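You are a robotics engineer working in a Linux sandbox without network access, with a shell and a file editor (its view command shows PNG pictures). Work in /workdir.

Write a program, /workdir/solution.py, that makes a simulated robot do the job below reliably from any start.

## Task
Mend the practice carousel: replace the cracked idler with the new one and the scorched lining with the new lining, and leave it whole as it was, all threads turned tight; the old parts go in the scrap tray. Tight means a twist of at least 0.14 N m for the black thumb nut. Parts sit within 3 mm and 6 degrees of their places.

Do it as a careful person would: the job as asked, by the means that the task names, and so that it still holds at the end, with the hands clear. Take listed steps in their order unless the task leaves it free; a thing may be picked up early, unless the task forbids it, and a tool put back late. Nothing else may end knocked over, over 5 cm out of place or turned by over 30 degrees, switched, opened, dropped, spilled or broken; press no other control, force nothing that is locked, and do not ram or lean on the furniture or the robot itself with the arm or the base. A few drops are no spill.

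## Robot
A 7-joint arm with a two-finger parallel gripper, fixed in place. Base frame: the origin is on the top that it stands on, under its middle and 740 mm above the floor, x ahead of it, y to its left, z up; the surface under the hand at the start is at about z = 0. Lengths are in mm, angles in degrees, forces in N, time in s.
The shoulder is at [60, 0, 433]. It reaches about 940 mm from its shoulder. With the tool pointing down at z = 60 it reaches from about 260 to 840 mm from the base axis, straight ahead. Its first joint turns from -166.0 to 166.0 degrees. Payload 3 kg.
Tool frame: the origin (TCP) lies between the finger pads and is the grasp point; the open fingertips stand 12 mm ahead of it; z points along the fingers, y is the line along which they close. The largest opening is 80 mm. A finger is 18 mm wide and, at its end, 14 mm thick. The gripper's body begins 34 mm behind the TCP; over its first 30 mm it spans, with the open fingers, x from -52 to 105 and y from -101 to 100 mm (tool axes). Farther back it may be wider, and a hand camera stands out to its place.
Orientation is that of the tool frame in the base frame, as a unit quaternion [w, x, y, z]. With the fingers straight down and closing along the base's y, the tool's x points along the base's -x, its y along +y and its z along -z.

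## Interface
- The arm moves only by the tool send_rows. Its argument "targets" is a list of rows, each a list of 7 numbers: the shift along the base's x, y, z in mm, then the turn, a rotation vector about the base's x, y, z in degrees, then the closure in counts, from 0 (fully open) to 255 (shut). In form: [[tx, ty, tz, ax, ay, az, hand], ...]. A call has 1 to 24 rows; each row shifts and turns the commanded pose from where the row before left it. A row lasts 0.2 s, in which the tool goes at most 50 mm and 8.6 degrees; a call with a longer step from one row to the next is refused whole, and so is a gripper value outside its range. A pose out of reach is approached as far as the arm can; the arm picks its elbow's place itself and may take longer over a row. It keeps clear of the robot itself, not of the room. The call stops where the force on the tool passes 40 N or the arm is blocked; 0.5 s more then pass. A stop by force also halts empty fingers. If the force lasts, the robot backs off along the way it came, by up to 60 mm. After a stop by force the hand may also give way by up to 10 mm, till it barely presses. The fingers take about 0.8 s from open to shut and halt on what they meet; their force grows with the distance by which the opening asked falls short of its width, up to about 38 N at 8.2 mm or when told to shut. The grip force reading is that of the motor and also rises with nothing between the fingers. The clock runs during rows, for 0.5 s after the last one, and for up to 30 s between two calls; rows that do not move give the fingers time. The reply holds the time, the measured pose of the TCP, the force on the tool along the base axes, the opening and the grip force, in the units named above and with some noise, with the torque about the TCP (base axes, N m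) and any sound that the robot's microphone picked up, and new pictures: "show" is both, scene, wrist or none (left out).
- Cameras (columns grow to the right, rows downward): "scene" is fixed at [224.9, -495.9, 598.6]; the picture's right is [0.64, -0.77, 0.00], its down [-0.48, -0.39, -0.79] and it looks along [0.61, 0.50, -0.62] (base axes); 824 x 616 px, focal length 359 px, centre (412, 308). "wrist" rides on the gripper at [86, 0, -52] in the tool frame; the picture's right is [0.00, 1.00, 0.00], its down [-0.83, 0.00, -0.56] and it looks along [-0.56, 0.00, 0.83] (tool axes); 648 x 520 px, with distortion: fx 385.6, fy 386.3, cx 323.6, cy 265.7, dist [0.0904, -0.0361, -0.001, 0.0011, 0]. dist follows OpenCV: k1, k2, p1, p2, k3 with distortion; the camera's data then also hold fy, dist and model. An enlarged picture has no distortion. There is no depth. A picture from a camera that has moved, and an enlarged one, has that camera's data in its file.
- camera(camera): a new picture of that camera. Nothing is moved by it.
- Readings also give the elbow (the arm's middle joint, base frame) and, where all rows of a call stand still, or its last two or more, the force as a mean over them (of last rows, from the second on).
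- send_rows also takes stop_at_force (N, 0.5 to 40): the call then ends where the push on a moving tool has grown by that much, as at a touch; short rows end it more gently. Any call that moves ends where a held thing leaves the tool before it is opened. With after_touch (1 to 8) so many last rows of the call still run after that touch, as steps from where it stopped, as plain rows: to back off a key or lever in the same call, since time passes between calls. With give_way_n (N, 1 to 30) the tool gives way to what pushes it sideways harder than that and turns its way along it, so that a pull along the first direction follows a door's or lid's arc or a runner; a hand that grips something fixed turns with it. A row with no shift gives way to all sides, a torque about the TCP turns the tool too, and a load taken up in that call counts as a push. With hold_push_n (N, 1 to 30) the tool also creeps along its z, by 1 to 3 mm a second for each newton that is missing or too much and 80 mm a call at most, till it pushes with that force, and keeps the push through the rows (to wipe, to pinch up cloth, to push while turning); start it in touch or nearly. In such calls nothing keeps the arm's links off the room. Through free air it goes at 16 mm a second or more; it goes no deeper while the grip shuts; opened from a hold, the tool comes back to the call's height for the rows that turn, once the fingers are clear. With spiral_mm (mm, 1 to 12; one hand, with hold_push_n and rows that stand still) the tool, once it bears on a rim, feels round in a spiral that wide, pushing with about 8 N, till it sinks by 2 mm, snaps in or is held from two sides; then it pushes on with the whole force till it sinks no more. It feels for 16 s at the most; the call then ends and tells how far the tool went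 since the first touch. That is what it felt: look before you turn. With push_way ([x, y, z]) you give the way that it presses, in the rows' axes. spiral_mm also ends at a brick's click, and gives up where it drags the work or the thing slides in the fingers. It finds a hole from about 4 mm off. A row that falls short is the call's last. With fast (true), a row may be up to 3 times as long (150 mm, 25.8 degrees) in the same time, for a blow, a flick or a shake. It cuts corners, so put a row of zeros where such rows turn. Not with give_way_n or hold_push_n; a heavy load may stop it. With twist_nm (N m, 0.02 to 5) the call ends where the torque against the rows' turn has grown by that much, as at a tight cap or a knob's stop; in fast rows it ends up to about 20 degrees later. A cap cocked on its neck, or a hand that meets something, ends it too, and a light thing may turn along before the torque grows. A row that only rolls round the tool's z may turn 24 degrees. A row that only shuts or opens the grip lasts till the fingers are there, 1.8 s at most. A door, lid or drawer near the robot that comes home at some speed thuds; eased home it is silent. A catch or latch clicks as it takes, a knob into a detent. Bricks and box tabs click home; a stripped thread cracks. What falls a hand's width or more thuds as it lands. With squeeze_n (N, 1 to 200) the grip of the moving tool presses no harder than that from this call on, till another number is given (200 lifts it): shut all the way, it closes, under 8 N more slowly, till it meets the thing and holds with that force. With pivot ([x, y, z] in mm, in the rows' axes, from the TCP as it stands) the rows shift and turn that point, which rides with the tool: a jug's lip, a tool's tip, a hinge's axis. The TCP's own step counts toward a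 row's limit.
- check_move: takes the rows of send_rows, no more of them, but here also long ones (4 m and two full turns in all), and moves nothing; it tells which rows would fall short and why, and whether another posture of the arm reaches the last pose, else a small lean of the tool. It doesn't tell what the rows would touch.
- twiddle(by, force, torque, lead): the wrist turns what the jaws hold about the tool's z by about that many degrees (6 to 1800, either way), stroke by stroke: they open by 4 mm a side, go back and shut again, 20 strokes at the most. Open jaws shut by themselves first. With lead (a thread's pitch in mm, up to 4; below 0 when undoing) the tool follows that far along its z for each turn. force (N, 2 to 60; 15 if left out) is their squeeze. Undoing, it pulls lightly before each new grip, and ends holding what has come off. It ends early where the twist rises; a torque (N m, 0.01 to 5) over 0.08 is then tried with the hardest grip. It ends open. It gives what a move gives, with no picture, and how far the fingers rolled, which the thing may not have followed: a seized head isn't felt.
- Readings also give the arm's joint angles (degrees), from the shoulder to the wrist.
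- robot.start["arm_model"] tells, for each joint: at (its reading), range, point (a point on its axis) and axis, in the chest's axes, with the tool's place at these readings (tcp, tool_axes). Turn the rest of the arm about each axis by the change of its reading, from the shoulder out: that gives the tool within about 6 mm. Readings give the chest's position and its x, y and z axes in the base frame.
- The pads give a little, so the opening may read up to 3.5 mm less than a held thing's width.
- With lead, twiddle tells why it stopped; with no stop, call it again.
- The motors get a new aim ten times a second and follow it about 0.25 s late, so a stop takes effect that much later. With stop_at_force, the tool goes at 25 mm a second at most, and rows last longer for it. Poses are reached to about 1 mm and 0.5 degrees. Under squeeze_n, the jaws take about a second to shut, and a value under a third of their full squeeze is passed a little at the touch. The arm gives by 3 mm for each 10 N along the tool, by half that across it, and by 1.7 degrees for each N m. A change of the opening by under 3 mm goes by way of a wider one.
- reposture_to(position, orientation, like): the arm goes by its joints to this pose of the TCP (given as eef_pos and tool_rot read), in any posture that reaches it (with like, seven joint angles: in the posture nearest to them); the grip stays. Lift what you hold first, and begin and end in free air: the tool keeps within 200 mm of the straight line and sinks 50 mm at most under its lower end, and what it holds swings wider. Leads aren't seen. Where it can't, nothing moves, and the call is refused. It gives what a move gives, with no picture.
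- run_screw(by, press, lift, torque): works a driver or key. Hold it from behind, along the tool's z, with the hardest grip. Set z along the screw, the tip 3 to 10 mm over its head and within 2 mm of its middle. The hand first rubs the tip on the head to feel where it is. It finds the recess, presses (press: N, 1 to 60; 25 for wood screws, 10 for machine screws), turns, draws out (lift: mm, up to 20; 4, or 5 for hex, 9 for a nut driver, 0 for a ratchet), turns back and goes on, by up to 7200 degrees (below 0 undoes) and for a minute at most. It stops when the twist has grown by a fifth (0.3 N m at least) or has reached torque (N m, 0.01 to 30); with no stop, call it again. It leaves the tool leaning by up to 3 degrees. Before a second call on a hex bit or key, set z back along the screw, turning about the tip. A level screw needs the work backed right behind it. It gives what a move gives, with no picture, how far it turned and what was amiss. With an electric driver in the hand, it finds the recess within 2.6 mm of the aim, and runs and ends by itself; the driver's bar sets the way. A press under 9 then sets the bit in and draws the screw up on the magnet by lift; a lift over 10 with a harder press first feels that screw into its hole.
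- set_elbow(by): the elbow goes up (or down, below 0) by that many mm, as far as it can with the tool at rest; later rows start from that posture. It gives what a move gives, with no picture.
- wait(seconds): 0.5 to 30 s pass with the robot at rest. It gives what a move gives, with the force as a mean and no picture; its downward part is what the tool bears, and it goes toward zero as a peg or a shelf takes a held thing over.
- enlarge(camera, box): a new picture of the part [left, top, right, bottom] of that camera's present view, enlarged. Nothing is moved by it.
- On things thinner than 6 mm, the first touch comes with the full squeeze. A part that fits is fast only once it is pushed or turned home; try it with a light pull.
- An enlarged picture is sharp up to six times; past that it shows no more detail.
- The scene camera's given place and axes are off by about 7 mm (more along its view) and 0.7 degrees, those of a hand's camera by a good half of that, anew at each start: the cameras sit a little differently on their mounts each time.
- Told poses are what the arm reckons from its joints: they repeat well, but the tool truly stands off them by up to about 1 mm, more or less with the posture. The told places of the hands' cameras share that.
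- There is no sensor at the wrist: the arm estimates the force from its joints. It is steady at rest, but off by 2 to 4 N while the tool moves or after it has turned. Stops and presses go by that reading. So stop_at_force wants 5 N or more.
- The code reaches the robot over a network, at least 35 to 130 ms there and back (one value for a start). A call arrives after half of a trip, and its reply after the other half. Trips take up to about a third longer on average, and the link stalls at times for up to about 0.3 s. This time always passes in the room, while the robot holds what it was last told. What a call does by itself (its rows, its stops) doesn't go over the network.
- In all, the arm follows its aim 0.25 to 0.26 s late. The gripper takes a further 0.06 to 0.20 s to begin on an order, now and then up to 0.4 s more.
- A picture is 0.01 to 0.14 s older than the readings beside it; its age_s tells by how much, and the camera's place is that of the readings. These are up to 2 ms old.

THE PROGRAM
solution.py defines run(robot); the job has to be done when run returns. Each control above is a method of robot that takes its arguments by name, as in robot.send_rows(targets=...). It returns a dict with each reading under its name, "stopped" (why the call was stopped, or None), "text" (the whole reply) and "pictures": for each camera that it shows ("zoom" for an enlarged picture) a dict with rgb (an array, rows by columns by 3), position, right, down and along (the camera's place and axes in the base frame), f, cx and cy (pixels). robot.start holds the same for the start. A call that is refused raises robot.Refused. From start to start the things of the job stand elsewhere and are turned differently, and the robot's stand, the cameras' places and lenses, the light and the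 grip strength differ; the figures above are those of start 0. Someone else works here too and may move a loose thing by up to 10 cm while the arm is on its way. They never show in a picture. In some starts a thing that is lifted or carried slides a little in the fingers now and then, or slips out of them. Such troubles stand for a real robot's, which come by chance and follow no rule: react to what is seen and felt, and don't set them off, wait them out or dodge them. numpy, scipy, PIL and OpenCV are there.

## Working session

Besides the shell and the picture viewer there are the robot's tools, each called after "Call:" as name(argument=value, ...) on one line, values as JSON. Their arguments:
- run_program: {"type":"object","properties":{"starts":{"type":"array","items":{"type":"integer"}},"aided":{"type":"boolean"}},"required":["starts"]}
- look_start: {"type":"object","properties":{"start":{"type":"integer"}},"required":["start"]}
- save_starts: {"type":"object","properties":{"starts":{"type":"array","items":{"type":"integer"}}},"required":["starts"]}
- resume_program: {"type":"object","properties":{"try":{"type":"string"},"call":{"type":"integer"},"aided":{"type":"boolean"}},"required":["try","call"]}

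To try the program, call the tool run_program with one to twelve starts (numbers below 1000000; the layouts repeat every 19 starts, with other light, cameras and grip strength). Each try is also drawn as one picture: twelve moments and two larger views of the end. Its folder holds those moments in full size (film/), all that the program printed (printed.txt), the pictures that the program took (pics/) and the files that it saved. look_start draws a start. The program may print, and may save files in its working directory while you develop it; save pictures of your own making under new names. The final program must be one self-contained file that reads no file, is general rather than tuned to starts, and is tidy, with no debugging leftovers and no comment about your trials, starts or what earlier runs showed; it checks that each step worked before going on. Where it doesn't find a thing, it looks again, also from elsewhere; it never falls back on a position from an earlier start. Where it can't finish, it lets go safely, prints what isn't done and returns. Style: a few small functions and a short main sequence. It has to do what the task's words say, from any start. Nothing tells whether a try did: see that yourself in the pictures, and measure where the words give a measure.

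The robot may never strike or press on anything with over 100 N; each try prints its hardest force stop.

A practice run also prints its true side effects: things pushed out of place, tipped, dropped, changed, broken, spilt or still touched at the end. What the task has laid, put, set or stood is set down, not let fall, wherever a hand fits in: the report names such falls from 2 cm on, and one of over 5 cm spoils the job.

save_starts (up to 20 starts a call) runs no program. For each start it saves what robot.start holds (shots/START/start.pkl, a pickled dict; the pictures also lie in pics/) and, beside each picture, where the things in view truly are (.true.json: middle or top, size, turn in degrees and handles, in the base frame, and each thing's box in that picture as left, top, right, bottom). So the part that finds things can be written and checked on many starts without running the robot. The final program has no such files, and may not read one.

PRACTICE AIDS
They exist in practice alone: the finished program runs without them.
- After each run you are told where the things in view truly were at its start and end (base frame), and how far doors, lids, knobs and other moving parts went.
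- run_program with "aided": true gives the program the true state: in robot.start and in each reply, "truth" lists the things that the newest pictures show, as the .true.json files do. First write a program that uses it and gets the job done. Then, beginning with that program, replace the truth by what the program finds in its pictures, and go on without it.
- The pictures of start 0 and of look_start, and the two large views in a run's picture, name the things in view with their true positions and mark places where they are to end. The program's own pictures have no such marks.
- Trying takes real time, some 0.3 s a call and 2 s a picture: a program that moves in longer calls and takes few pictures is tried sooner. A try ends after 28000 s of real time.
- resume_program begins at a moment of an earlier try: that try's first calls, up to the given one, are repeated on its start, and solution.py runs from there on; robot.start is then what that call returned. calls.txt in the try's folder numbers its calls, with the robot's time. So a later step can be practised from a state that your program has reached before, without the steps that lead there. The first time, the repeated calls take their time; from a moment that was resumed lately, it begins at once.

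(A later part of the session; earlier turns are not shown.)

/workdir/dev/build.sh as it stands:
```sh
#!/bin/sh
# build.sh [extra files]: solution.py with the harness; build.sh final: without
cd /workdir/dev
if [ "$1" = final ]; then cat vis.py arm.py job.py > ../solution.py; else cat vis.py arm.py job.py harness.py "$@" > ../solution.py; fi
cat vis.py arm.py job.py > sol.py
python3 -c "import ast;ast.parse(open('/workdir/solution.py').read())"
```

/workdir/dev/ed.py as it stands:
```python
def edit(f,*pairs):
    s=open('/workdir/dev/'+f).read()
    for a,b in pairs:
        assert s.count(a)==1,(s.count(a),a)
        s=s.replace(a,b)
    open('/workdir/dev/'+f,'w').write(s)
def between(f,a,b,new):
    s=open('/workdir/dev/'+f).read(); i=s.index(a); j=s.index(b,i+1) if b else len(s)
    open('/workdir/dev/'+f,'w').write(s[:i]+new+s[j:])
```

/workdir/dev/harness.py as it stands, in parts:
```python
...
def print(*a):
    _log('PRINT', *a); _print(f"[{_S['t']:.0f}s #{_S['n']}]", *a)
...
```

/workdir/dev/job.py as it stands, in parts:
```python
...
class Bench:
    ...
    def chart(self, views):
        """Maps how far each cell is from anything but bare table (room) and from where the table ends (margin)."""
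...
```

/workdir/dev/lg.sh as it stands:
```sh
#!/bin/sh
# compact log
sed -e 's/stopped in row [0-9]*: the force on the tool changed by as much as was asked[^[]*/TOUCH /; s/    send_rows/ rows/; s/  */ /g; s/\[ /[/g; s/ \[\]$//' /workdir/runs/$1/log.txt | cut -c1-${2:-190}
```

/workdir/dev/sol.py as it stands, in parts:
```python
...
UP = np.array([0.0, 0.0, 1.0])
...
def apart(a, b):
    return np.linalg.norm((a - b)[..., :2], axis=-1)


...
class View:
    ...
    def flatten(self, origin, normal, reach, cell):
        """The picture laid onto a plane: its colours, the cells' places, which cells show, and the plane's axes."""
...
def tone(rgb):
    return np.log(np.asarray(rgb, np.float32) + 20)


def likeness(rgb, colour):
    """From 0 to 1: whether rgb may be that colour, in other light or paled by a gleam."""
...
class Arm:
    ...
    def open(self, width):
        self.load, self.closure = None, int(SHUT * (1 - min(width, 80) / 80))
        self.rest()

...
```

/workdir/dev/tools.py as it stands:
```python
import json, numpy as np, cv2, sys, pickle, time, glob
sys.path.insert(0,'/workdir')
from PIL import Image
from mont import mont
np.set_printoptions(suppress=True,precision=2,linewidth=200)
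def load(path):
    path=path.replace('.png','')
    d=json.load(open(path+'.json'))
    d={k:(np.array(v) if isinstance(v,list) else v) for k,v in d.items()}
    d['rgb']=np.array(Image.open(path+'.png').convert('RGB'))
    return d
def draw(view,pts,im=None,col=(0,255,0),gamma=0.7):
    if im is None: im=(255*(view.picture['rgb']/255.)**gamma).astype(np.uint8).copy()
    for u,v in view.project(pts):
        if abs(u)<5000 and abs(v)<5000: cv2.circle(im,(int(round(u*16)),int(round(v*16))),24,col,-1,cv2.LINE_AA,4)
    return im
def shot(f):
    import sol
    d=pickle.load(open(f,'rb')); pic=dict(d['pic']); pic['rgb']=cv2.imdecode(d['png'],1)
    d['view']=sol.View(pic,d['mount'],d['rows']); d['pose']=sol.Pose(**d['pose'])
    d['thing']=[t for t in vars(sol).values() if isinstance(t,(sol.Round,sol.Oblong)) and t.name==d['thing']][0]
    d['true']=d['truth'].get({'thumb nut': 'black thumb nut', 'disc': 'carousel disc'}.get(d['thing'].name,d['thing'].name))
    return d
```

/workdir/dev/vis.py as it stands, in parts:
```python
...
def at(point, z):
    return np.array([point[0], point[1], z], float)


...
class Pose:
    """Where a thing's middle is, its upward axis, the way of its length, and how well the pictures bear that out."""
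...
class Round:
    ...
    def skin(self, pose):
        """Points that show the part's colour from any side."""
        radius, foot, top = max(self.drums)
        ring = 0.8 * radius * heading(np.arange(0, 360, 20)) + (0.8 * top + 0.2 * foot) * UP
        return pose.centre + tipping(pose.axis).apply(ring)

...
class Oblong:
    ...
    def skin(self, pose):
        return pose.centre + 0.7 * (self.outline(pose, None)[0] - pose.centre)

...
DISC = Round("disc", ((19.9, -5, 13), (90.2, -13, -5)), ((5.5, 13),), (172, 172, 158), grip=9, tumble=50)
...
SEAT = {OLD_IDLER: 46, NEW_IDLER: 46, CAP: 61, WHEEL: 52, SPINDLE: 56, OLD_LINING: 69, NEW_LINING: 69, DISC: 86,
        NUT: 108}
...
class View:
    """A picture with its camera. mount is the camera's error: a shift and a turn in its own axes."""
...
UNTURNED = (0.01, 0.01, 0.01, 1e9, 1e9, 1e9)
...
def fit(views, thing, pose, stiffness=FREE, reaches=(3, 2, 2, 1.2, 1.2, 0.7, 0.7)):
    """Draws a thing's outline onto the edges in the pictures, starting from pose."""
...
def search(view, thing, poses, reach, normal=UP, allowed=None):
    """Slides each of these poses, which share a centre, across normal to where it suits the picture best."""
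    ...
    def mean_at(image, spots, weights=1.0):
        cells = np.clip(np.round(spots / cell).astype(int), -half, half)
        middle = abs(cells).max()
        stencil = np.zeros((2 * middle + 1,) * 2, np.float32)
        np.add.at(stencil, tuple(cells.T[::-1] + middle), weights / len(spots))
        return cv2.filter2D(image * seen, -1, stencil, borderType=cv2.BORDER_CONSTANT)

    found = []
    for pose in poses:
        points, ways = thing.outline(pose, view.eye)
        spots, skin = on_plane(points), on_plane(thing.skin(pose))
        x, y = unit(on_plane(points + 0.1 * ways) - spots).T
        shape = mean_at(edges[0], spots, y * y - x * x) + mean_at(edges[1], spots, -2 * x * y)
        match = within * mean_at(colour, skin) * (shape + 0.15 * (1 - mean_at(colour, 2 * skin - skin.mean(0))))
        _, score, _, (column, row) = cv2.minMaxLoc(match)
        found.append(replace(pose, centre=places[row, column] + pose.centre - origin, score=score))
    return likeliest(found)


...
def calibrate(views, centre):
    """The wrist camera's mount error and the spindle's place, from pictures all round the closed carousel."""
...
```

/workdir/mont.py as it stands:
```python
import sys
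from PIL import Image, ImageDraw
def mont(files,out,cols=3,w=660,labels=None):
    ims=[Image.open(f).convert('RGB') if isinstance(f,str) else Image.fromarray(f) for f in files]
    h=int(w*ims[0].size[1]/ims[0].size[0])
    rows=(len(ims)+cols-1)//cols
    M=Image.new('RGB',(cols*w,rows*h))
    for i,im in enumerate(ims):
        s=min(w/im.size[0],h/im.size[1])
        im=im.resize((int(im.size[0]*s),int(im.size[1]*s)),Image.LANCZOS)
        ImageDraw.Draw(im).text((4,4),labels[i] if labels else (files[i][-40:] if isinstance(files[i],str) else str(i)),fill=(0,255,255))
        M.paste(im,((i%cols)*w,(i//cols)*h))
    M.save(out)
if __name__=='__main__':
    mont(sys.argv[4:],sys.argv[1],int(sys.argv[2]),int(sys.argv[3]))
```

View /workdir/v/a.png

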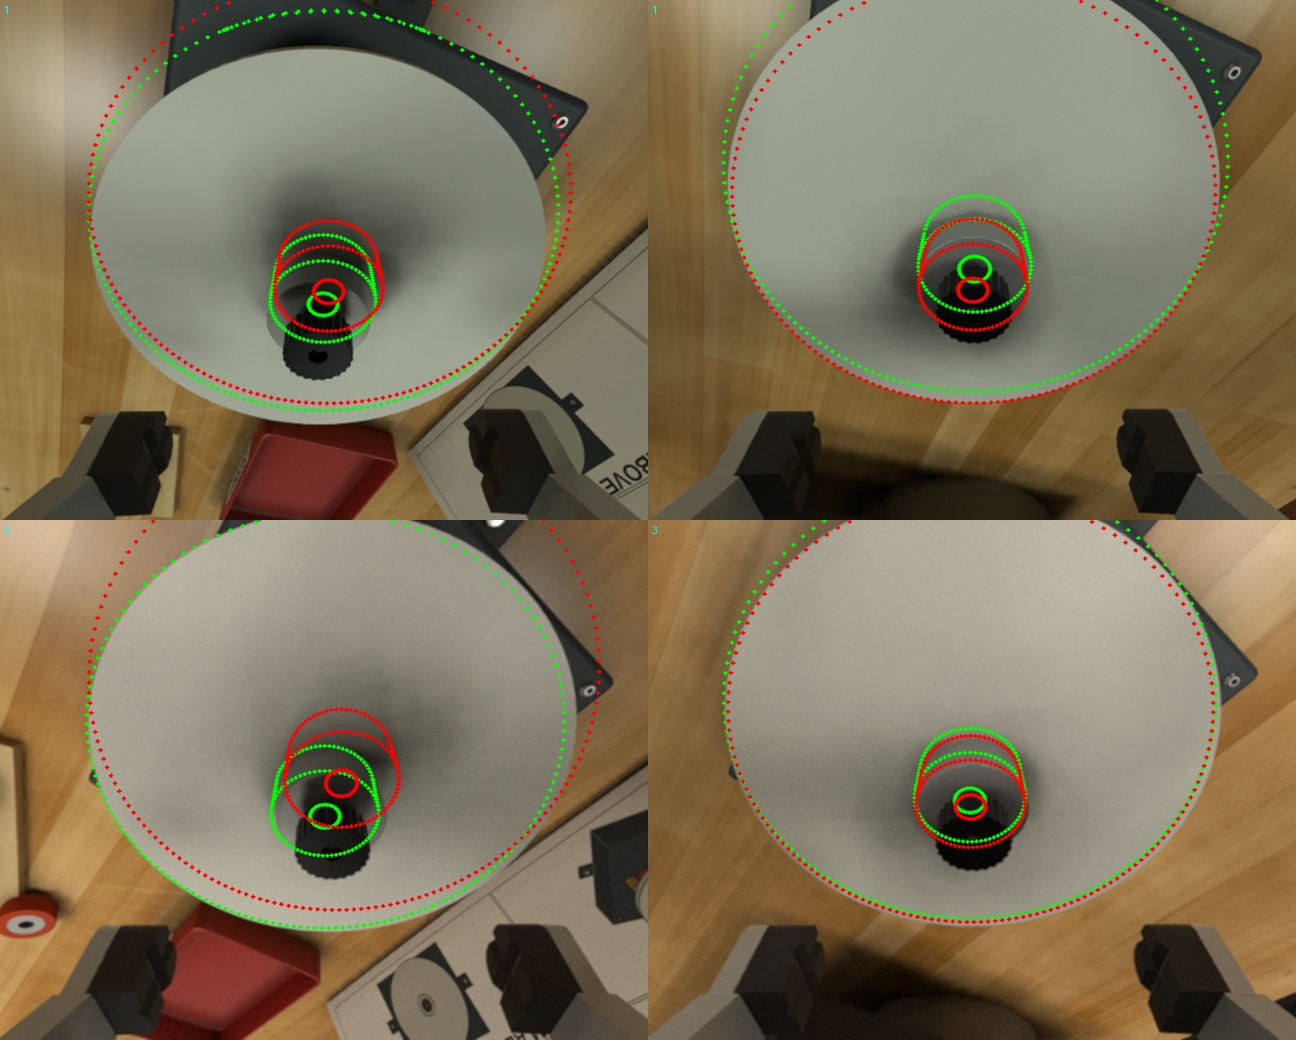

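```bash
cd /workdir/dev && python3 - <<'E'
from ed import *
edit('vis.py',("""        match = within * mean_at(colour, skin) * (shape + 0.15 * (1 - mean_at(colour, 2 * skin - skin.mean(0))))
""","""        inside = mean_at(colour, skin) / np.maximum(mean_at(np.ones_like(colour), skin), 0.5)
        match = within * inside * (shape + 0.15 * (1 - mean_at(colour, 2 * skin - skin.mean(0))))
"""))
E
cat > t12.py <<'E'
from tools import *
from sol import *
import re
for s in (0,1,2,3,4,5,7,8,9,11):
    fs=sorted(glob.glob(f'../runs/017_start{s}/pics/*wrist.png'))[9:13]
    l=[x for x in open(f'../runs/017_start{s}/log.txt') if 'cands disc' in x][0]
    c=np.array([float(x) for x in re.search(r"\['\[([^\]]*)\]",l).group(1).split()])
    o=[]
    for f in fs:
        view=View(load(f),np.zeros(6),364)
        starts = [search(view, DISC, [Pose(at(c, SEAT[DISC] + z))], 30)[0] for z in range(-12, 13, 4)]
        o.append(sum(fit([view], DISC, fit([view], DISC, start, UNTURNED)).score>0.45 for start in starts))
    print(s,o,calibrate([View(load(f),np.zeros(6),364) for f in fs],c))
E
python3 t12.py; ./lg.sh 017_start2 200 | grep -v roomiest | sed -n 5,75p
```

```text
 67.3 #45 explored 27s [-2.1 2.8 -1.9 -0.1 0.1 0.1] {'spindle': (array([500.9, 180.1, 56.0]), 0), 'drive wheel': (array([500.9, 180.1, 52.0]), 0), 'scorched lining': (array([500.9, 180.1, 69.0]), 0), 
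 94.7 #50 inspect thumb nut [500.9 180.1 108.0] -> [500.8 180.4 107.5] tilt 0.5 sc 0.61 | err [0.8 0.4 -0.5] ttilt 0 0.9s
 106.8 #59 straddle thumb nut [501.0 180.1 107.8] tilt 0.0 sc 0.62 | err [1.0 0.1 -0.2] ttilt 0 tcp [501.5 180.0 114.1]
 181.9 #60 twiddle [500.5 179.5 116.2] w 36.8 F [-0.9, -0.9, 2.4] ['fingers rolled: -961.0']
 255.5 #61 twiddle [500.3 179.2 118.6] w 35.7 F [-0.9, -1.2, 1.1] ['fingers rolled: -890.0']
 286.6 #62 twiddle [500.2 178.7 124.2] w 22.8 F [-0.7, -0.6, 0.8] it has come off its thread and is still held ['fingers rolled: -360.0']
 288.2 #64 grip thumb nut [500.2 178.7 124.2] 22.8 39.9 [-29.0 38.0 44.0 135.0 -61.0 30.0 -188.0]
 304.0 #69 rows [464.1 -31.8 13.6] w 22.8 F [1.1, 0.5, 1.3] TOUCH
 305.5 #70 PARK thumb nut [464.1 -31.8 13.6] hold [0.5 0.2 6.3]
 312.2 #76 inspect thumb nut [464.9 -31.9 8.0] -> [464.4 -31.2 8.4] tilt 0.3 sc 0.74 | err [0.4 -0.2 0.4] ttilt 0 1.4s
 317.4 #80 inspect disc [500.9 180.1 86.0] -> [501.0 180.2 86.0] tilt 0.2 sc 0.87 | err [1.0 0.2 0.0] ttilt 0 0.4s
 327.7 #88 straddle disc [500.9 180.1 86.1] tilt 0.0 sc 0.83 | err [0.9 0.1 0.1] ttilt 0 tcp [500.6 179.8 94.5]
 330.0 #90 grip disc [500.6 179.8 94.6] 39.5 44.9 [12.0 31.0 7.0 138.0 -18.0 12.0 13.0]
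 339.2 #94 rows [713.5 -99.6 51.3] w 0.0 F [-0.4, 2.2, -1.1] stopped in row 7: the held thing left the tool; the commanded pose is now the measured one
 339.2 #94 PRINT Trying again: the disc slipped out of the fingers.
 344.7 #98 inspect disc [712.9 -99.9 13.0] -> [713.4 -99.3 12.9] tilt 0.2 sc 0.88 | err [0.4 -0.3 -0.1] ttilt 0 0.3s
 355.7 #107 inspect scorched lining [500.9 180.1 69.0] -> [502.0 182.5 67.6] tilt 0.4 sc 0.70 | err [2.0 2.5 -1.4] ttilt 0 6.5s
 369.9 #117 straddle scorched lining [500.6 180.2 70.0] tilt 0.0 sc 0.57 | err [0.6 0.2 1.0] ttilt 0 tcp [500.3 180.1 78.6]
 372.4 #119 grip scorched lining [500.4 180.0 78.7] 52.8 44.8 [12.0 34.0 7.0 136.0 -20.0 11.0 15.0]
 380.1 #125 inspect scrap tray [770.0 259.8 15.0] -> [770.3 259.7 15.0] tilt 0.0 sc 0.86 | err [0.3 -0.3 -0.0] ttilt 0 0.0s
 388.8 #128 rows [726.2 259.9 17.8] w 52.8 F [-0.7, -1.5, -0.7] TOUCH
 390.6 #130 SCRAP scorched lining [725.3 259.3 17.4] hold [-0.3 -0.0 8.6]
 402.3 #139 inspect scorched lining [725.3 259.4 8.0] -> [726.0 260.9 7.0] tilt 0.3 sc 0.94 | err [1.0 0.9 -1.0] ttilt 0 5.4s
 408.6 #142 inspect scrap tray [770.3 259.7 15.0] -> [770.0 259.7 15.0] tilt 0.0 sc 0.97 | err [-0.0 -0.3 -0.0] ttilt 0 0.0s
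 417.5 #150 inspect idler cap [500.9 180.1 61.0] -> [546.2 180.5 59.1] tilt 4.0 sc 0.94 | err [1.2 0.5 -1.9] ttilt 0 3.7s
 431.4 #160 straddle idler cap [546.5 179.9 60.3] tilt 0.0 sc 0.94 | err [1.5 -0.1 -0.7] ttilt 0 tcp [547.2 179.6 67.8]
 433.1 #162 grip idler cap [546.7 179.0 68.0] 16.4 44.6 [19.0 38.0 1.0 128.0 -2.0 14.0 46.0]
 435.9 #163 rows [545.9 179.4 117.9] w 16.4 F [-1.0, -0.3, -1.1] ['heard: pop']
 444.6 #167 rows [568.7 -24.1 14.4] w 16.4 F [-1.0, -0.3, 0.2] TOUCH
 445.6 #168 PARK idler cap [568.6 -24.1 14.3] hold [0.8 -0.0 7.5]
 451.5 #173 inspect idler cap [568.9 -23.9 7.0] -> [568.3 -24.0 8.1] tilt 1.0 sc 0.95 | err [0.3 -1.0 1.1] ttilt 0 1.1s
 456.2 #178 inspect cracked idler [546.5 179.9 46.0] -> [546.0 179.8 45.8] tilt 0.4 sc 0.84 | err [1.0 -0.2 -0.2] ttilt 0 0.9s
 474.1 #194 straddle cracked idler [546.0 179.8 45.8] tilt 0.0 sc 0.61 | err [1.0 -0.2 -0.2] ttilt 0 tcp [545.7 180.0 53.6]
 476.3 #196 grip cracked idler [545.7 179.5 53.5] 35.0 44.7 [17.0 41.0 2.0 127.0 -7.0 12.0 26.0]
 484.0 #202 inspect scrap tray [770.0 259.7 15.0] -> [770.3 259.4 15.0] tilt 0.0 sc 0.96 | err [0.3 -0.6 -0.0] ttilt 0 0.0s
 494.0 #205 rows [770.1 229.3 18.7] w 35.0 F [0.5, 0.0, 0.6] TOUCH
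 495.0 #206 SCRAP cracked idler [770.1 229.2 18.6] hold [-0.3 -0.2 7.8]
 501.1 #211 inspect cracked idler [770.5 229.4 11.0] -> [770.5 230.0 10.9] tilt 0.3 sc 0.93 | err [0.5 0.0 -0.1] ttilt 0 1.1s
 504.8 #215 inspect scrap tray [770.3 259.4 15.0] -> [770.8 259.9 15.0] tilt 0.0 sc 0.96 | err [-0.2 -0.1 -0.0] ttilt 0 0.0s
 508.0 #220 inspect new idler [873.4 164.3 8.1] -> [873.0 162.3 6.8] tilt 0.2 sc 0.97 | err [1.0 0.3 -0.2] ttilt 0 0.9s
 527.4 #233 rows [864.8 160.2 17.2] w 47.9 F [0.0, 0.5, 1.7] TOUCH
 528.2 #234 straddle new idler [872.8 162.3 7.1] tilt 0.0 sc 0.97 | err [0.8 0.3 0.1] ttilt 0 tcp [863.9 159.7 17.1]
 530.6 #236 grip new idler [863.9 159.5 17.1] 35.0 44.4 [-1.0 90.0 13.0 48.0 -62.0 2.0 -130.0]
 544.7 #242 rows [310.0 252.8 36.4] w 34.3 F [-0.2, 0.4, -1.0] TOUCH
 544.7 #242 PRINT Trying again: something is in the way of the new idler.
 551.8 #246 rows [309.1 251.6 33.4] w 34.3 F [0.6, 0.4, 0.1] TOUCH
 551.8 #246 PRINT Trying again: something is in the way of the new idler.
 558.9 #250 rows [308.3 251.7 32.1] w 34.3 F [0.4, -0.7, -1.6] TOUCH
 558.9 #250 PRINT Trying again: something is in the way of the new idler.
 566.1 #254 rows [309.0 252.0 32.3] w 34.3 F [0.5, -0.3, -0.6] TOUCH
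 566.1 #254 PRINT Trying again: something is in the way of the new idler.
 574.2 #258 rows [308.1 251.7 23.7] w 34.3 F [1.2, -0.8, -0.5] TOUCH
 576.4 #260 PARK new idler [308.2 252.0 23.0] hold [0.0 -0.7 13.6]
 583.4 #265 inspect new idler [304.9 248.1 7.0] -> [301.8 246.4 6.8] tilt 0.1 sc 0.97 | err [0.8 0.4 -0.2] ttilt 0 1.2s
 595.5 #273 straddle new idler [301.8 246.6 6.9] tilt 0.0 sc 0.96 | err [0.8 0.6 -0.1] ttilt 0 tcp [301.1 246.7 15.1]
 598.0 #275 grip new idler [301.1 247.0 15.0] 34.6 45.2 [48.0 42.0 -5.0 152.0 -13.0 -14.0 12.0]
 605.7 #282 held new idler was [-0.5 -0.5 8.2] now [-0.5 0.7 8.3] seen [-0.0 0.7 8.0] [546.4 181.2 139.7] tilt 0.5 sc 0.74 | err [1.4 0.2 0.7] ttilt 0
 618.4 #292 rows [546.2 179.0 53.9] w 34.6 F [-0.3, -0.9, 1.2] TOUCH
 619.4 #293 MOUNT new idler [546.2 179.0 53.8] hold [-0.5 0.7 8.3]
 625.5 #298 inspect new idler [546.5 179.9 46.0] -> [546.2 179.8 45.7] tilt 0.2 sc 0.93 | err [1.2 -0.2 -0.3] ttilt 0 1.1s
 630.2 #303 inspect idler cap [568.3 -24.0 8.1] -> [568.3 -23.9 7.9] tilt 0.9 sc 0.96 | err [0.3 -0.9 0.9] ttilt 0 1.1s
 643.4 #313 straddle idler cap [568.4 -23.4 7.0] tilt 0.0 sc 0.95 | err [0.4 -0.4 0.0] ttilt 0 tcp [568.1 -23.0 14.9]
 645.1 #315 grip idler cap [568.0 -23.0 14.8] 16.4 45.3 [-1.0 46.0 -1.0 126.0 5.0 8.0 -4.0]
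 651.8 #321 held idler cap was [-0.3 -0.4 7.9] now [-0.3 1.0 7.4] seen [0.5 1.0 6.8] [546.4 180.5 141.2] tilt 0.2 sc 0.58 | err [0.4 0.5 1.2] ttilt 0
 664.0 #332 rows [546.7 179.4 69.3] w 16.4 F [1.1, 0.1, 0.0] TOUCH
 666.2 #333 rows [546.2 179.3 68.1] w 16.4 F [-7.2, -3.6, 21.8] ['heard: snap']
 668.8 #335 MOUNT idler cap [546.5 179.3 69.3] hold [-0.3 1.0 7.4]
 677.1 #343 inspect idler cap [546.5 179.9 61.0] -> [546.8 179.9 62.2] tilt 4.8 sc 0.94 | err [0.8 -0.1 0.2] ttilt 0 1.2s
 681.9 #348 inspect new lining [715.6 82.9 -4.6] -> [703.3 94.5 21.7] tilt 0.2 sc 0.88 | err [0.3 -0.5 -0.3] ttilt 0 2.8s
 696.3 #358 straddle new lining [703.3 94.4 22.1] tilt 0.0 sc 0.89 | err [0.3 -0.6 0.1] ttilt 0 tcp [703.6 94.8 31.4]
 698.7 #360 grip new lining [703.7 94.7 31.4] 52.1 44.9 [8.0 56.0 0.0 95.0 0.0 28.0 0.0]Traceback (most recent call last):
  File "/workdir/dev/t12.py", line 13, in <module>
    print(s,o,calibrate([View(load(f),np.zeros(6),364) for f in fs],c))
              ~~~~~~~~~^^^^^^^^^^^^^^^^^^^^^^^^^^^^^^^^^^^^^^^^^^^^^^^
  File "/workdir/dev/sol.py", line 397, in calibrate
    raise Setback("the carousel doesn't show from close by")
sol.Setback: the carousel doesn't show from close by
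```

```bash
cd /workdir/dev && ./build.sh && python3 t12.py; for s in 4 11; do echo == $s; ./lg.sh 017_start$s 260 | grep -B3 -A3 -E "PRINT Try|passed|40 N|blocked" ; done
```

```text
0 [np.int64(3), np.int64(2), np.int64(5), np.int64(1)] (array([-1.4 ,  2.26, -2.11, -0.43, -0.16, -0.12]), array([ 620.78, -154.24,    0.  ]))
== 4
 634.2 #323 straddle new lining [612.3 199.3 21.6] tilt 0.0 sc 0.90 | err [1.3 -0.7 -0.4] ttilt 0 tcp [612.0 199.2 30.1]
 636.5 #325 grip new lining [611.9 199.3 30.0] 52.8 37.4 [16.0 50.0 3.0 110.0 -7.0 20.0 5.0]
 643.0 #331 held new lining was [-0.4 -0.0 8.5] now [-0.4 -1.1 7.4] seen [-0.6 -1.1 7.5] [451.4 327.0 139.0] tilt 0.2 sc 0.80 | err [1.4 -1.0 -0.0] ttilt 1
 656.4 #341 rows [450.4 329.8 77.3] w 52.8 F [-0.2, 2.1, 1.4] stopped in row 24: the force on the tool passed its limit at 40 N (the readings are from after the stop); the commanded pose is now the measured one
 657.5 #342 MOUNT new lining [450.4 329.8 77.2] hold [-0.4 -1.1 7.4]
 663.6 #347 inspect new lining [451.0 328.8 69.0] -> [450.9 329.1 68.8] tilt 0.2 sc 0.78 | err [0.9 -0.9 -0.2] ttilt 0 1.2s
 669.2 #351 inspect disc [535.4 27.7 12.9] -> [535.6 27.6 12.8] tilt 0.1 sc 0.88 | err [0.6 -1.4 -0.2] ttilt 0 0.4s
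== 11
 434.8 #170 grip idler cap [445.8 279.7 68.0] 16.6 40.7 [32.0 36.0 2.0 136.0 -7.0 9.0 55.0]
 437.6 #171 rows [446.0 279.9 117.2] w 16.6 F [-0.8, 1.4, 0.0] ['heard: pop']
 437.6 #171 roomiest idler cap [512.5 458.9 7.0] 45 0 0.0s
 442.9 #174 rows [512.1 459.0 62.4] w 16.6 F [0.2, 0.5, 4.3] stopped in row 7: the force on the tool passed its limit at 40 N (the readings are from after the stop); the commanded pose is now the measured one
 442.9 #174 PRINT Trying again: the arm didn't get to [513.0 459.0 44.0]: stopped in row 7: the force on the tool passed its limit at 40 N (the readings are from after the stop); the commanded pose is now the measured one.
 442.9 #174 roomiest idler cap [512.5 458.9 7.0] 45 0 0.0s
 448.6 #178 rows [513.0 458.8 41.9] w 16.6 F [1.0, 0.0, -1.6] TOUCH
 448.6 #178 PRINT Trying again: something is in the way of the idler cap.
 448.6 #178 roomiest idler cap [512.5 458.9 7.0] 45 0 0.0s
 455.5 #182 rows [511.8 459.4 33.4] w 16.6 F [-1.6, -1.2, -0.1] TOUCH
 455.5 #182 PRINT Trying again: something is in the way of the idler cap.
 455.5 #182 roomiest idler cap [512.5 458.9 7.0] 45 0 0.0s
 463.0 #186 rows [513.5 458.8 24.9] w 16.6 F [1.8, 0.1, -0.5] TOUCH
 464.0 #187 PARK idler cap [513.5 458.8 24.9] hold [-0.5 -0.5 7.1]Traceback (most recent call last):
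  File "/workdir/dev/t12.py", line 13, in <module>
    print(s,o,calibrate([View(load(f),np.zeros(6),364) for f in fs],c))
              ~~~~~~~~~^^^^^^^^^^^^^^^^^^^^^^^^^^^^^^^^^^^^^^^^^^^^^^^
  File "/workdir/dev/sol.py", line 398, in calibrate
    raise Setback("the carousel doesn't show from close by")
sol.Setback: the carousel doesn't show from close by
```

```bash
cd /workdir/dev && python3 - <<'E'
from tools import *
ims=[np.array(Image.open(f'../runs/017_start{s}/chart.png')) for s in (2,4,7,8,11)]
mont(ims,'/workdir/v/a.png',3,600,['2','4','7','8','11'])
E
```

```text
(no output)
```

View /workdir/v/a.png

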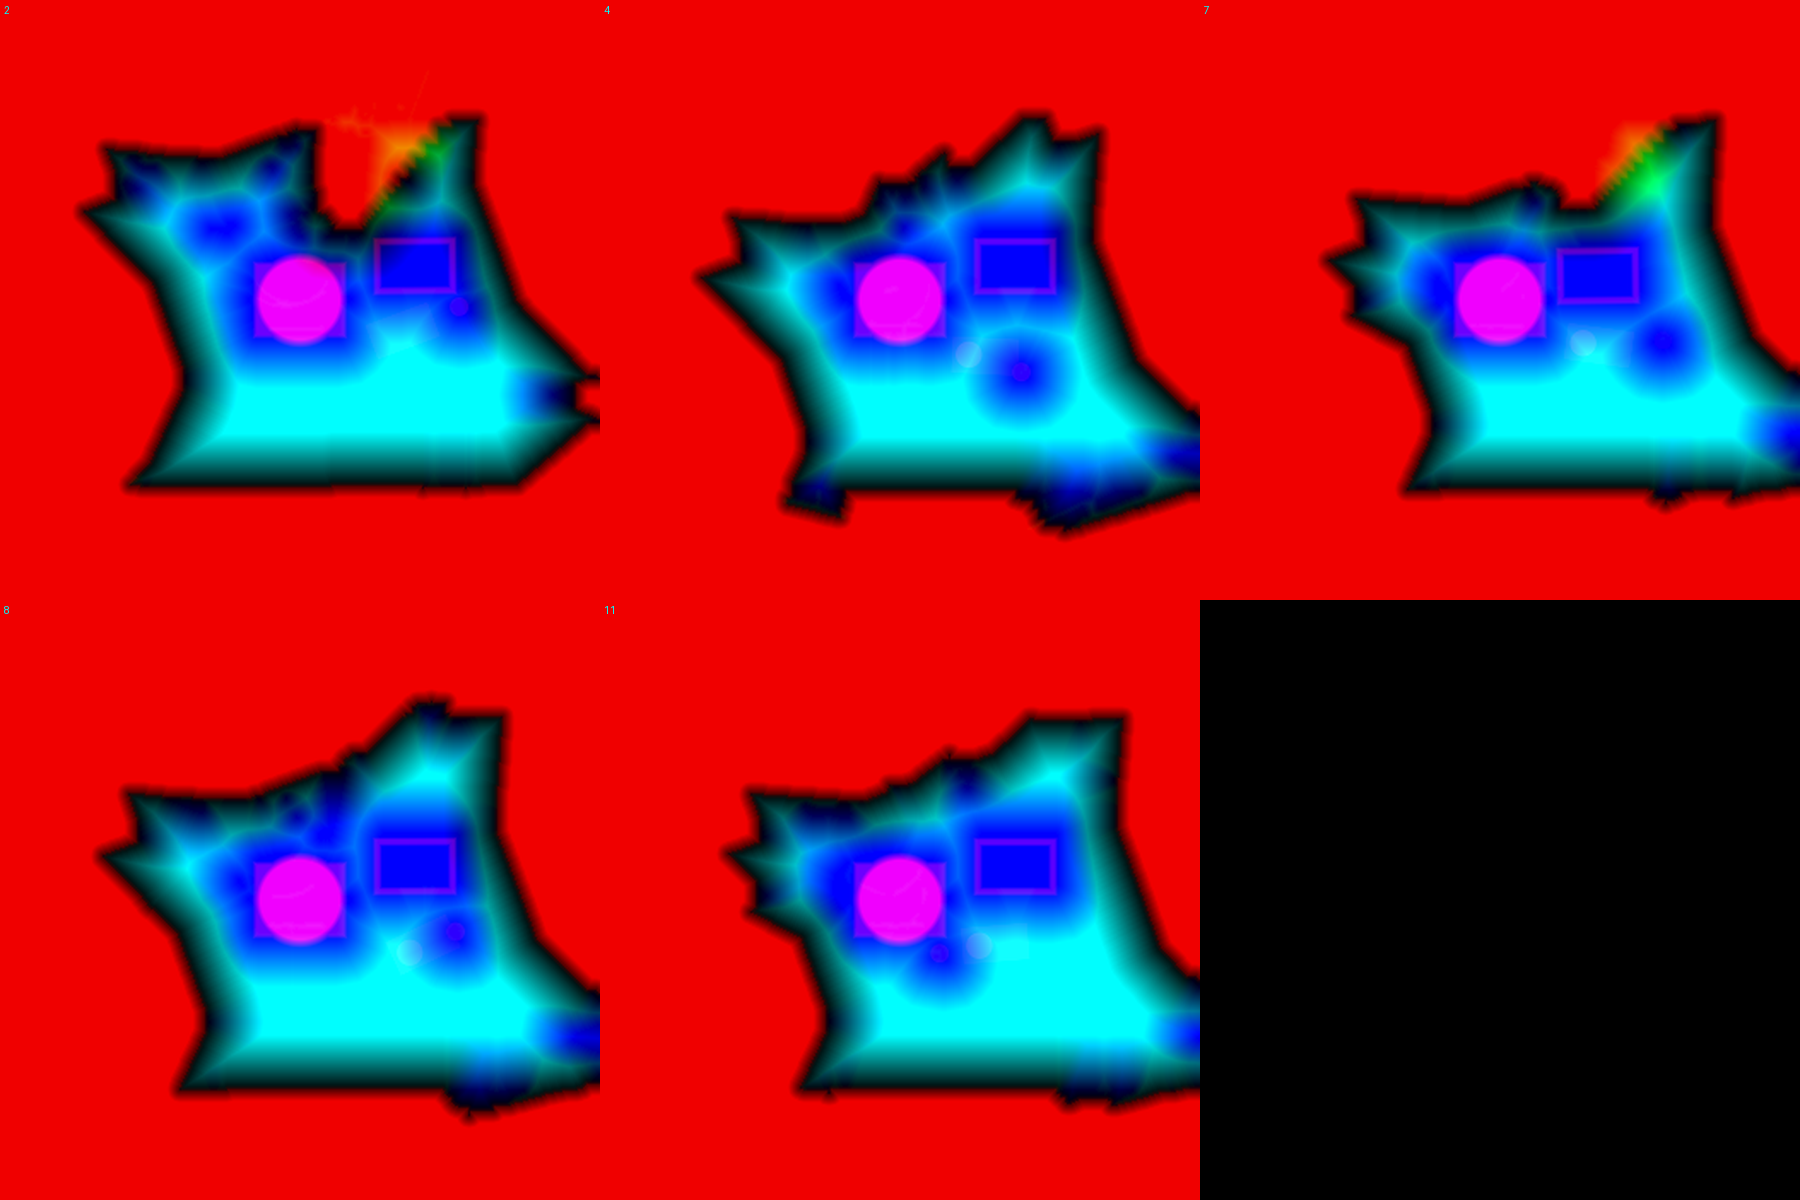

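```bash
cd /workdir/dev && cat > t13.py <<'E'
from tools import *
from sol import *
ims=[];L=[]
for s,c in ((11,(400,280,0)),(2,(500,180,0))):
    fs=sorted(glob.glob(f'../runs/017_start{s}/pics/*wrist.png'))[1:13]
    views=[View(load(f),np.zeros(6),364) for f in fs]; sp=np.array(c,float)
    maps=[v.flatten(sp,UP,700,4) for v in views]; away=apart(maps[0][1],sp)
    wood = np.median(np.concatenate([rgb[seen & (abs(away - 200) < 60)] for rgb, _, seen, _ in maps]), axis=0); print(wood)
    for i in (0,1,2,3,6,7,9,10):
        v=views[i]; im=v.rgb.copy(); m=likeness(im,wood)>0.5; im[m]=im[m]*0.5+[0,110,0]
        ims.append(im.astype(np.uint8)); L.append(f'{s} {i}')
mont(ims,'/workdir/v/a.png',4,480,L)
for s in range(19):
    d=json.load(open(glob.glob(f'../shots/{s}/pics/*scene.true.json')[0]))
    d=d if isinstance(d,list) else d.get('things',d)
    T={t['name']:t for t in d}
    if s==0: print(T.keys())
    k=[k for k in T if 'leaflet' in k]; b=[k for k in T if 'disc' in k]
    if k and b: print(s,T[b[0]]['centre'],{a:v for a,v in T[k[0]].items() if a not in('box','name')})
E
python3 t13.py
```

```text
[141.62 116.52  72.9 ]
[154.39 130.67  87.59]
dict_keys(['new idler', 'new lining', 'carousel disc', 'black thumb nut', 'scrap tray'])
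1 [400.0, 130.0, 86.0] {'centre': [400.0, 403.0, 133.0], 'size': [420.0, 193.0, 265.0], 'yaw': -5.0, 'tilt': 0, 'foot_top_z': [0.0, 265.0]}
2 [500.0, 180.0, 86.0] {'centre': [440.0, 410.0, 133.0], 'size': [420.0, 193.0, 265.0], 'yaw': -2.0, 'tilt': 0, 'foot_top_z': [0.0, 265.0]}
3 [350.0, 230.0, 86.0] {'centre': [380.0, 504.0, 133.0], 'size': [420.0, 193.0, 265.0], 'yaw': 4.0, 'tilt': 0, 'foot_top_z': [0.0, 265.0]}
10 [400.0, 230.0, 86.0] {'centre': [392.0, 521.0, 133.0], 'size': [420.0, 193.0, 265.0], 'yaw': 3.0, 'tilt': 0, 'foot_top_z': [0.0, 265.0]}
15 [450.0, 330.0, 86.0] {'centre': [373.0, 603.0, 133.0], 'size': [420.0, 193.0, 265.0], 'yaw': 4.0, 'tilt': 0, 'foot_top_z': [0.0, 265.0]}
17 [550.0, 280.0, 86.0] {'centre': [448.0, 522.0, 133.0], 'size': [420.0, 193.0, 265.0], 'yaw': 1.0, 'tilt': 0, 'foot_top_z': [0.0, 265.0]}
18 [450.0, 280.0, 86.0] {'centre': [345.0, 515.0, 133.0], 'size': [420.0, 193.0, 265.0], 'yaw': 0.0, 'tilt': 0, 'foot_top_z': [0.0, 265.0]}
```

View /workdir/v/a.png

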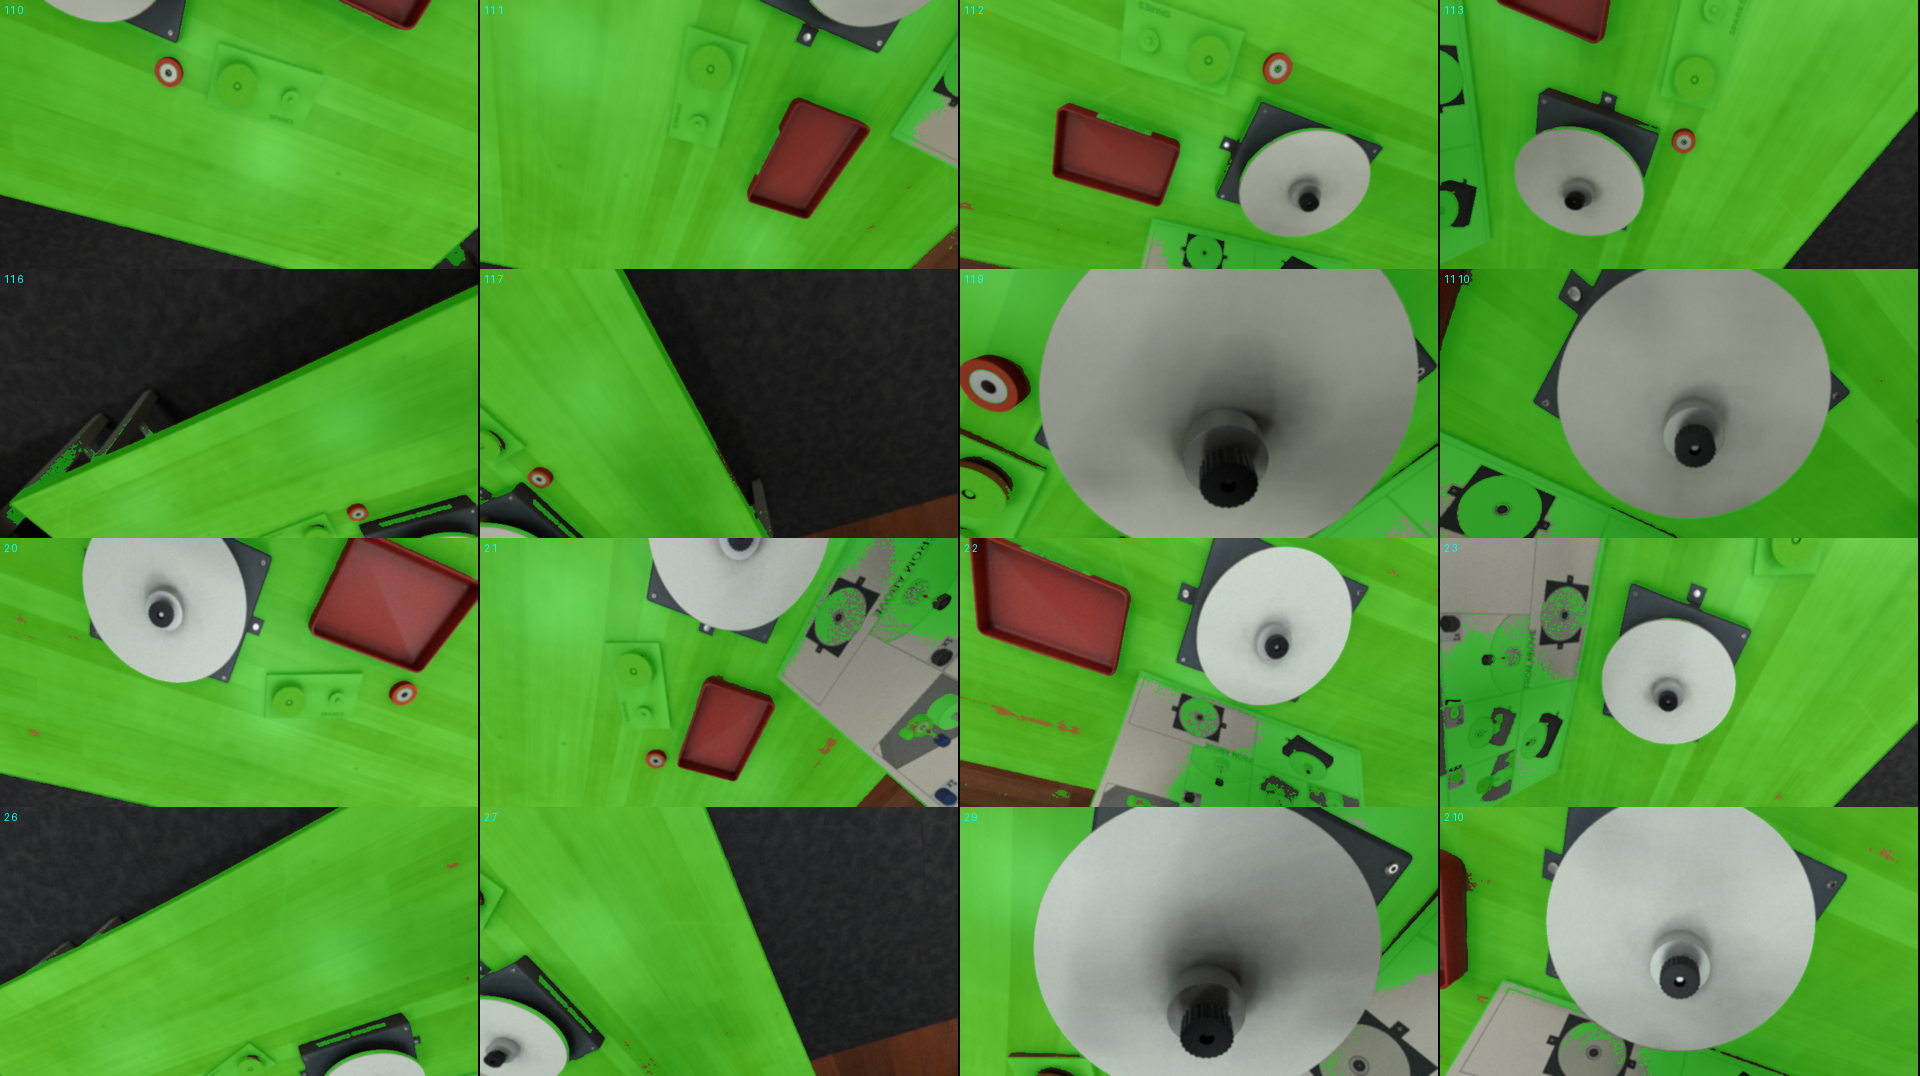

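```bash
cd /workdir/dev && cat > t12.py <<'E'
from tools import *
from sol import *
import re
for s in (0,1,2,3,4,5,7,8,9,11):
    fs=sorted(glob.glob(f'../runs/017_start{s}/pics/*wrist.png'))[9:13]
    l=[x for x in open(f'../runs/017_start{s}/log.txt') if 'cands disc' in x][0]
    c=np.array([float(x) for x in re.search(r"\['\[([^\]]*)\]",l).group(1).split()])
    o=[]
    for f in fs:
        view=View(load(f),np.zeros(6),364)
        starts = [search(view, DISC, [Pose(at(c, SEAT[DISC] + z))], 30)[0] for z in range(-12, 13, 4)]
        rng=np.random.default_rng(0)
        rand=[Pose(at(c,86)+rng.normal(0,6,3)) for _ in range(10)]
        o.append([int(sum(fit([view], DISC, fit([view], DISC, start, UNTURNED,R)).score>0.45 for start in S)) for S in (starts,rand) for R in ((12,8,5,3),(30,20,14,9,6,4))])
    print(s,o)
E
python3 t12.py
cat > t13.py <<'E'
from tools import *
from sol import *
ims=[];L=[]
C={0:(622,-155),1:(400,130),2:(500,180),3:(350,230),4:(450,330),5:(500,280),9:(550,280),11:(400,280)}
for s,c in C.items():
    fs=sorted(glob.glob(f'../runs/017_start{s}/pics/*wrist.png'))[1:13]
    views=[View(load(f),np.zeros(6),364) for f in fs]; sp=at(c,0)
    maps=[v.flatten(sp,UP,700,4) for v in views]; away=apart(maps[0][1],sp)
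    wood = np.median(np.concatenate([rgb[seen & (abs(away - 200) < 60)] for rgb, _, seen, _ in maps]), axis=0); print(wood)
    w=np.max([np.where(seen&(likeness(rgb,wood)>0.5),(tone(rgb)-tone(wood))@[1,0,-1],-1) for rgb,_,seen,_ in maps],0)
    im=np.stack([w>-0.3,w>-0.2,w>-0.12],-1)*255
    ims.append(im[::-1].astype(np.uint8)); L.append(f'{s}')
mont(ims,'/workdir/v/a.png',4,480,L)
E
python3 t13.py
```

```text
0 [[5, 7, 7, 10], [2, 6, 5, 9], [6, 7, 8, 10], [2, 7, 7, 10]]
1 [[5, 7, 1, 9], [2, 6, 0, 2], [6, 7, 2, 9], [1, 4, 5, 9]]
2 [[5, 7, 4, 10], [2, 3, 3, 10], [5, 7, 9, 10], [2, 5, 4, 9]]
3 [[7, 7, 6, 10], [3, 6, 5, 9], [5, 7, 6, 10], [2, 5, 7, 10]]
4 [[5, 7, 7, 10], [5, 6, 7, 10], [6, 7, 8, 10], [3, 6, 7, 10]]
5 [[6, 7, 6, 10], [2, 3, 3, 8], [5, 7, 6, 10], [3, 6, 6, 10]]
7 [[6, 7, 4, 10], [5, 5, 4, 9], [6, 7, 8, 10], [2, 5, 5, 10]]
8 [[4, 6, 5, 10], [4, 7, 5, 10], [5, 7, 7, 10], [4, 7, 7, 10]]
9 [[4, 7, 4, 10], [2, 5, 3, 8], [7, 7, 9, 10], [3, 7, 6, 10]]
11 [[6, 7, 1, 9], [4, 7, 1, 9], [6, 7, 5, 10], [3, 7, 5, 10]]
[141.74 118.5   72.65]
[121.98  99.4   57.83]
[154.39 130.67  87.59]
[150.05 115.42  70.22]
[150.72 113.8   69.28]
[149.74 113.18  61.88]
[155.42 126.49  76.92]
[141.62 116.52  72.9 ]
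```

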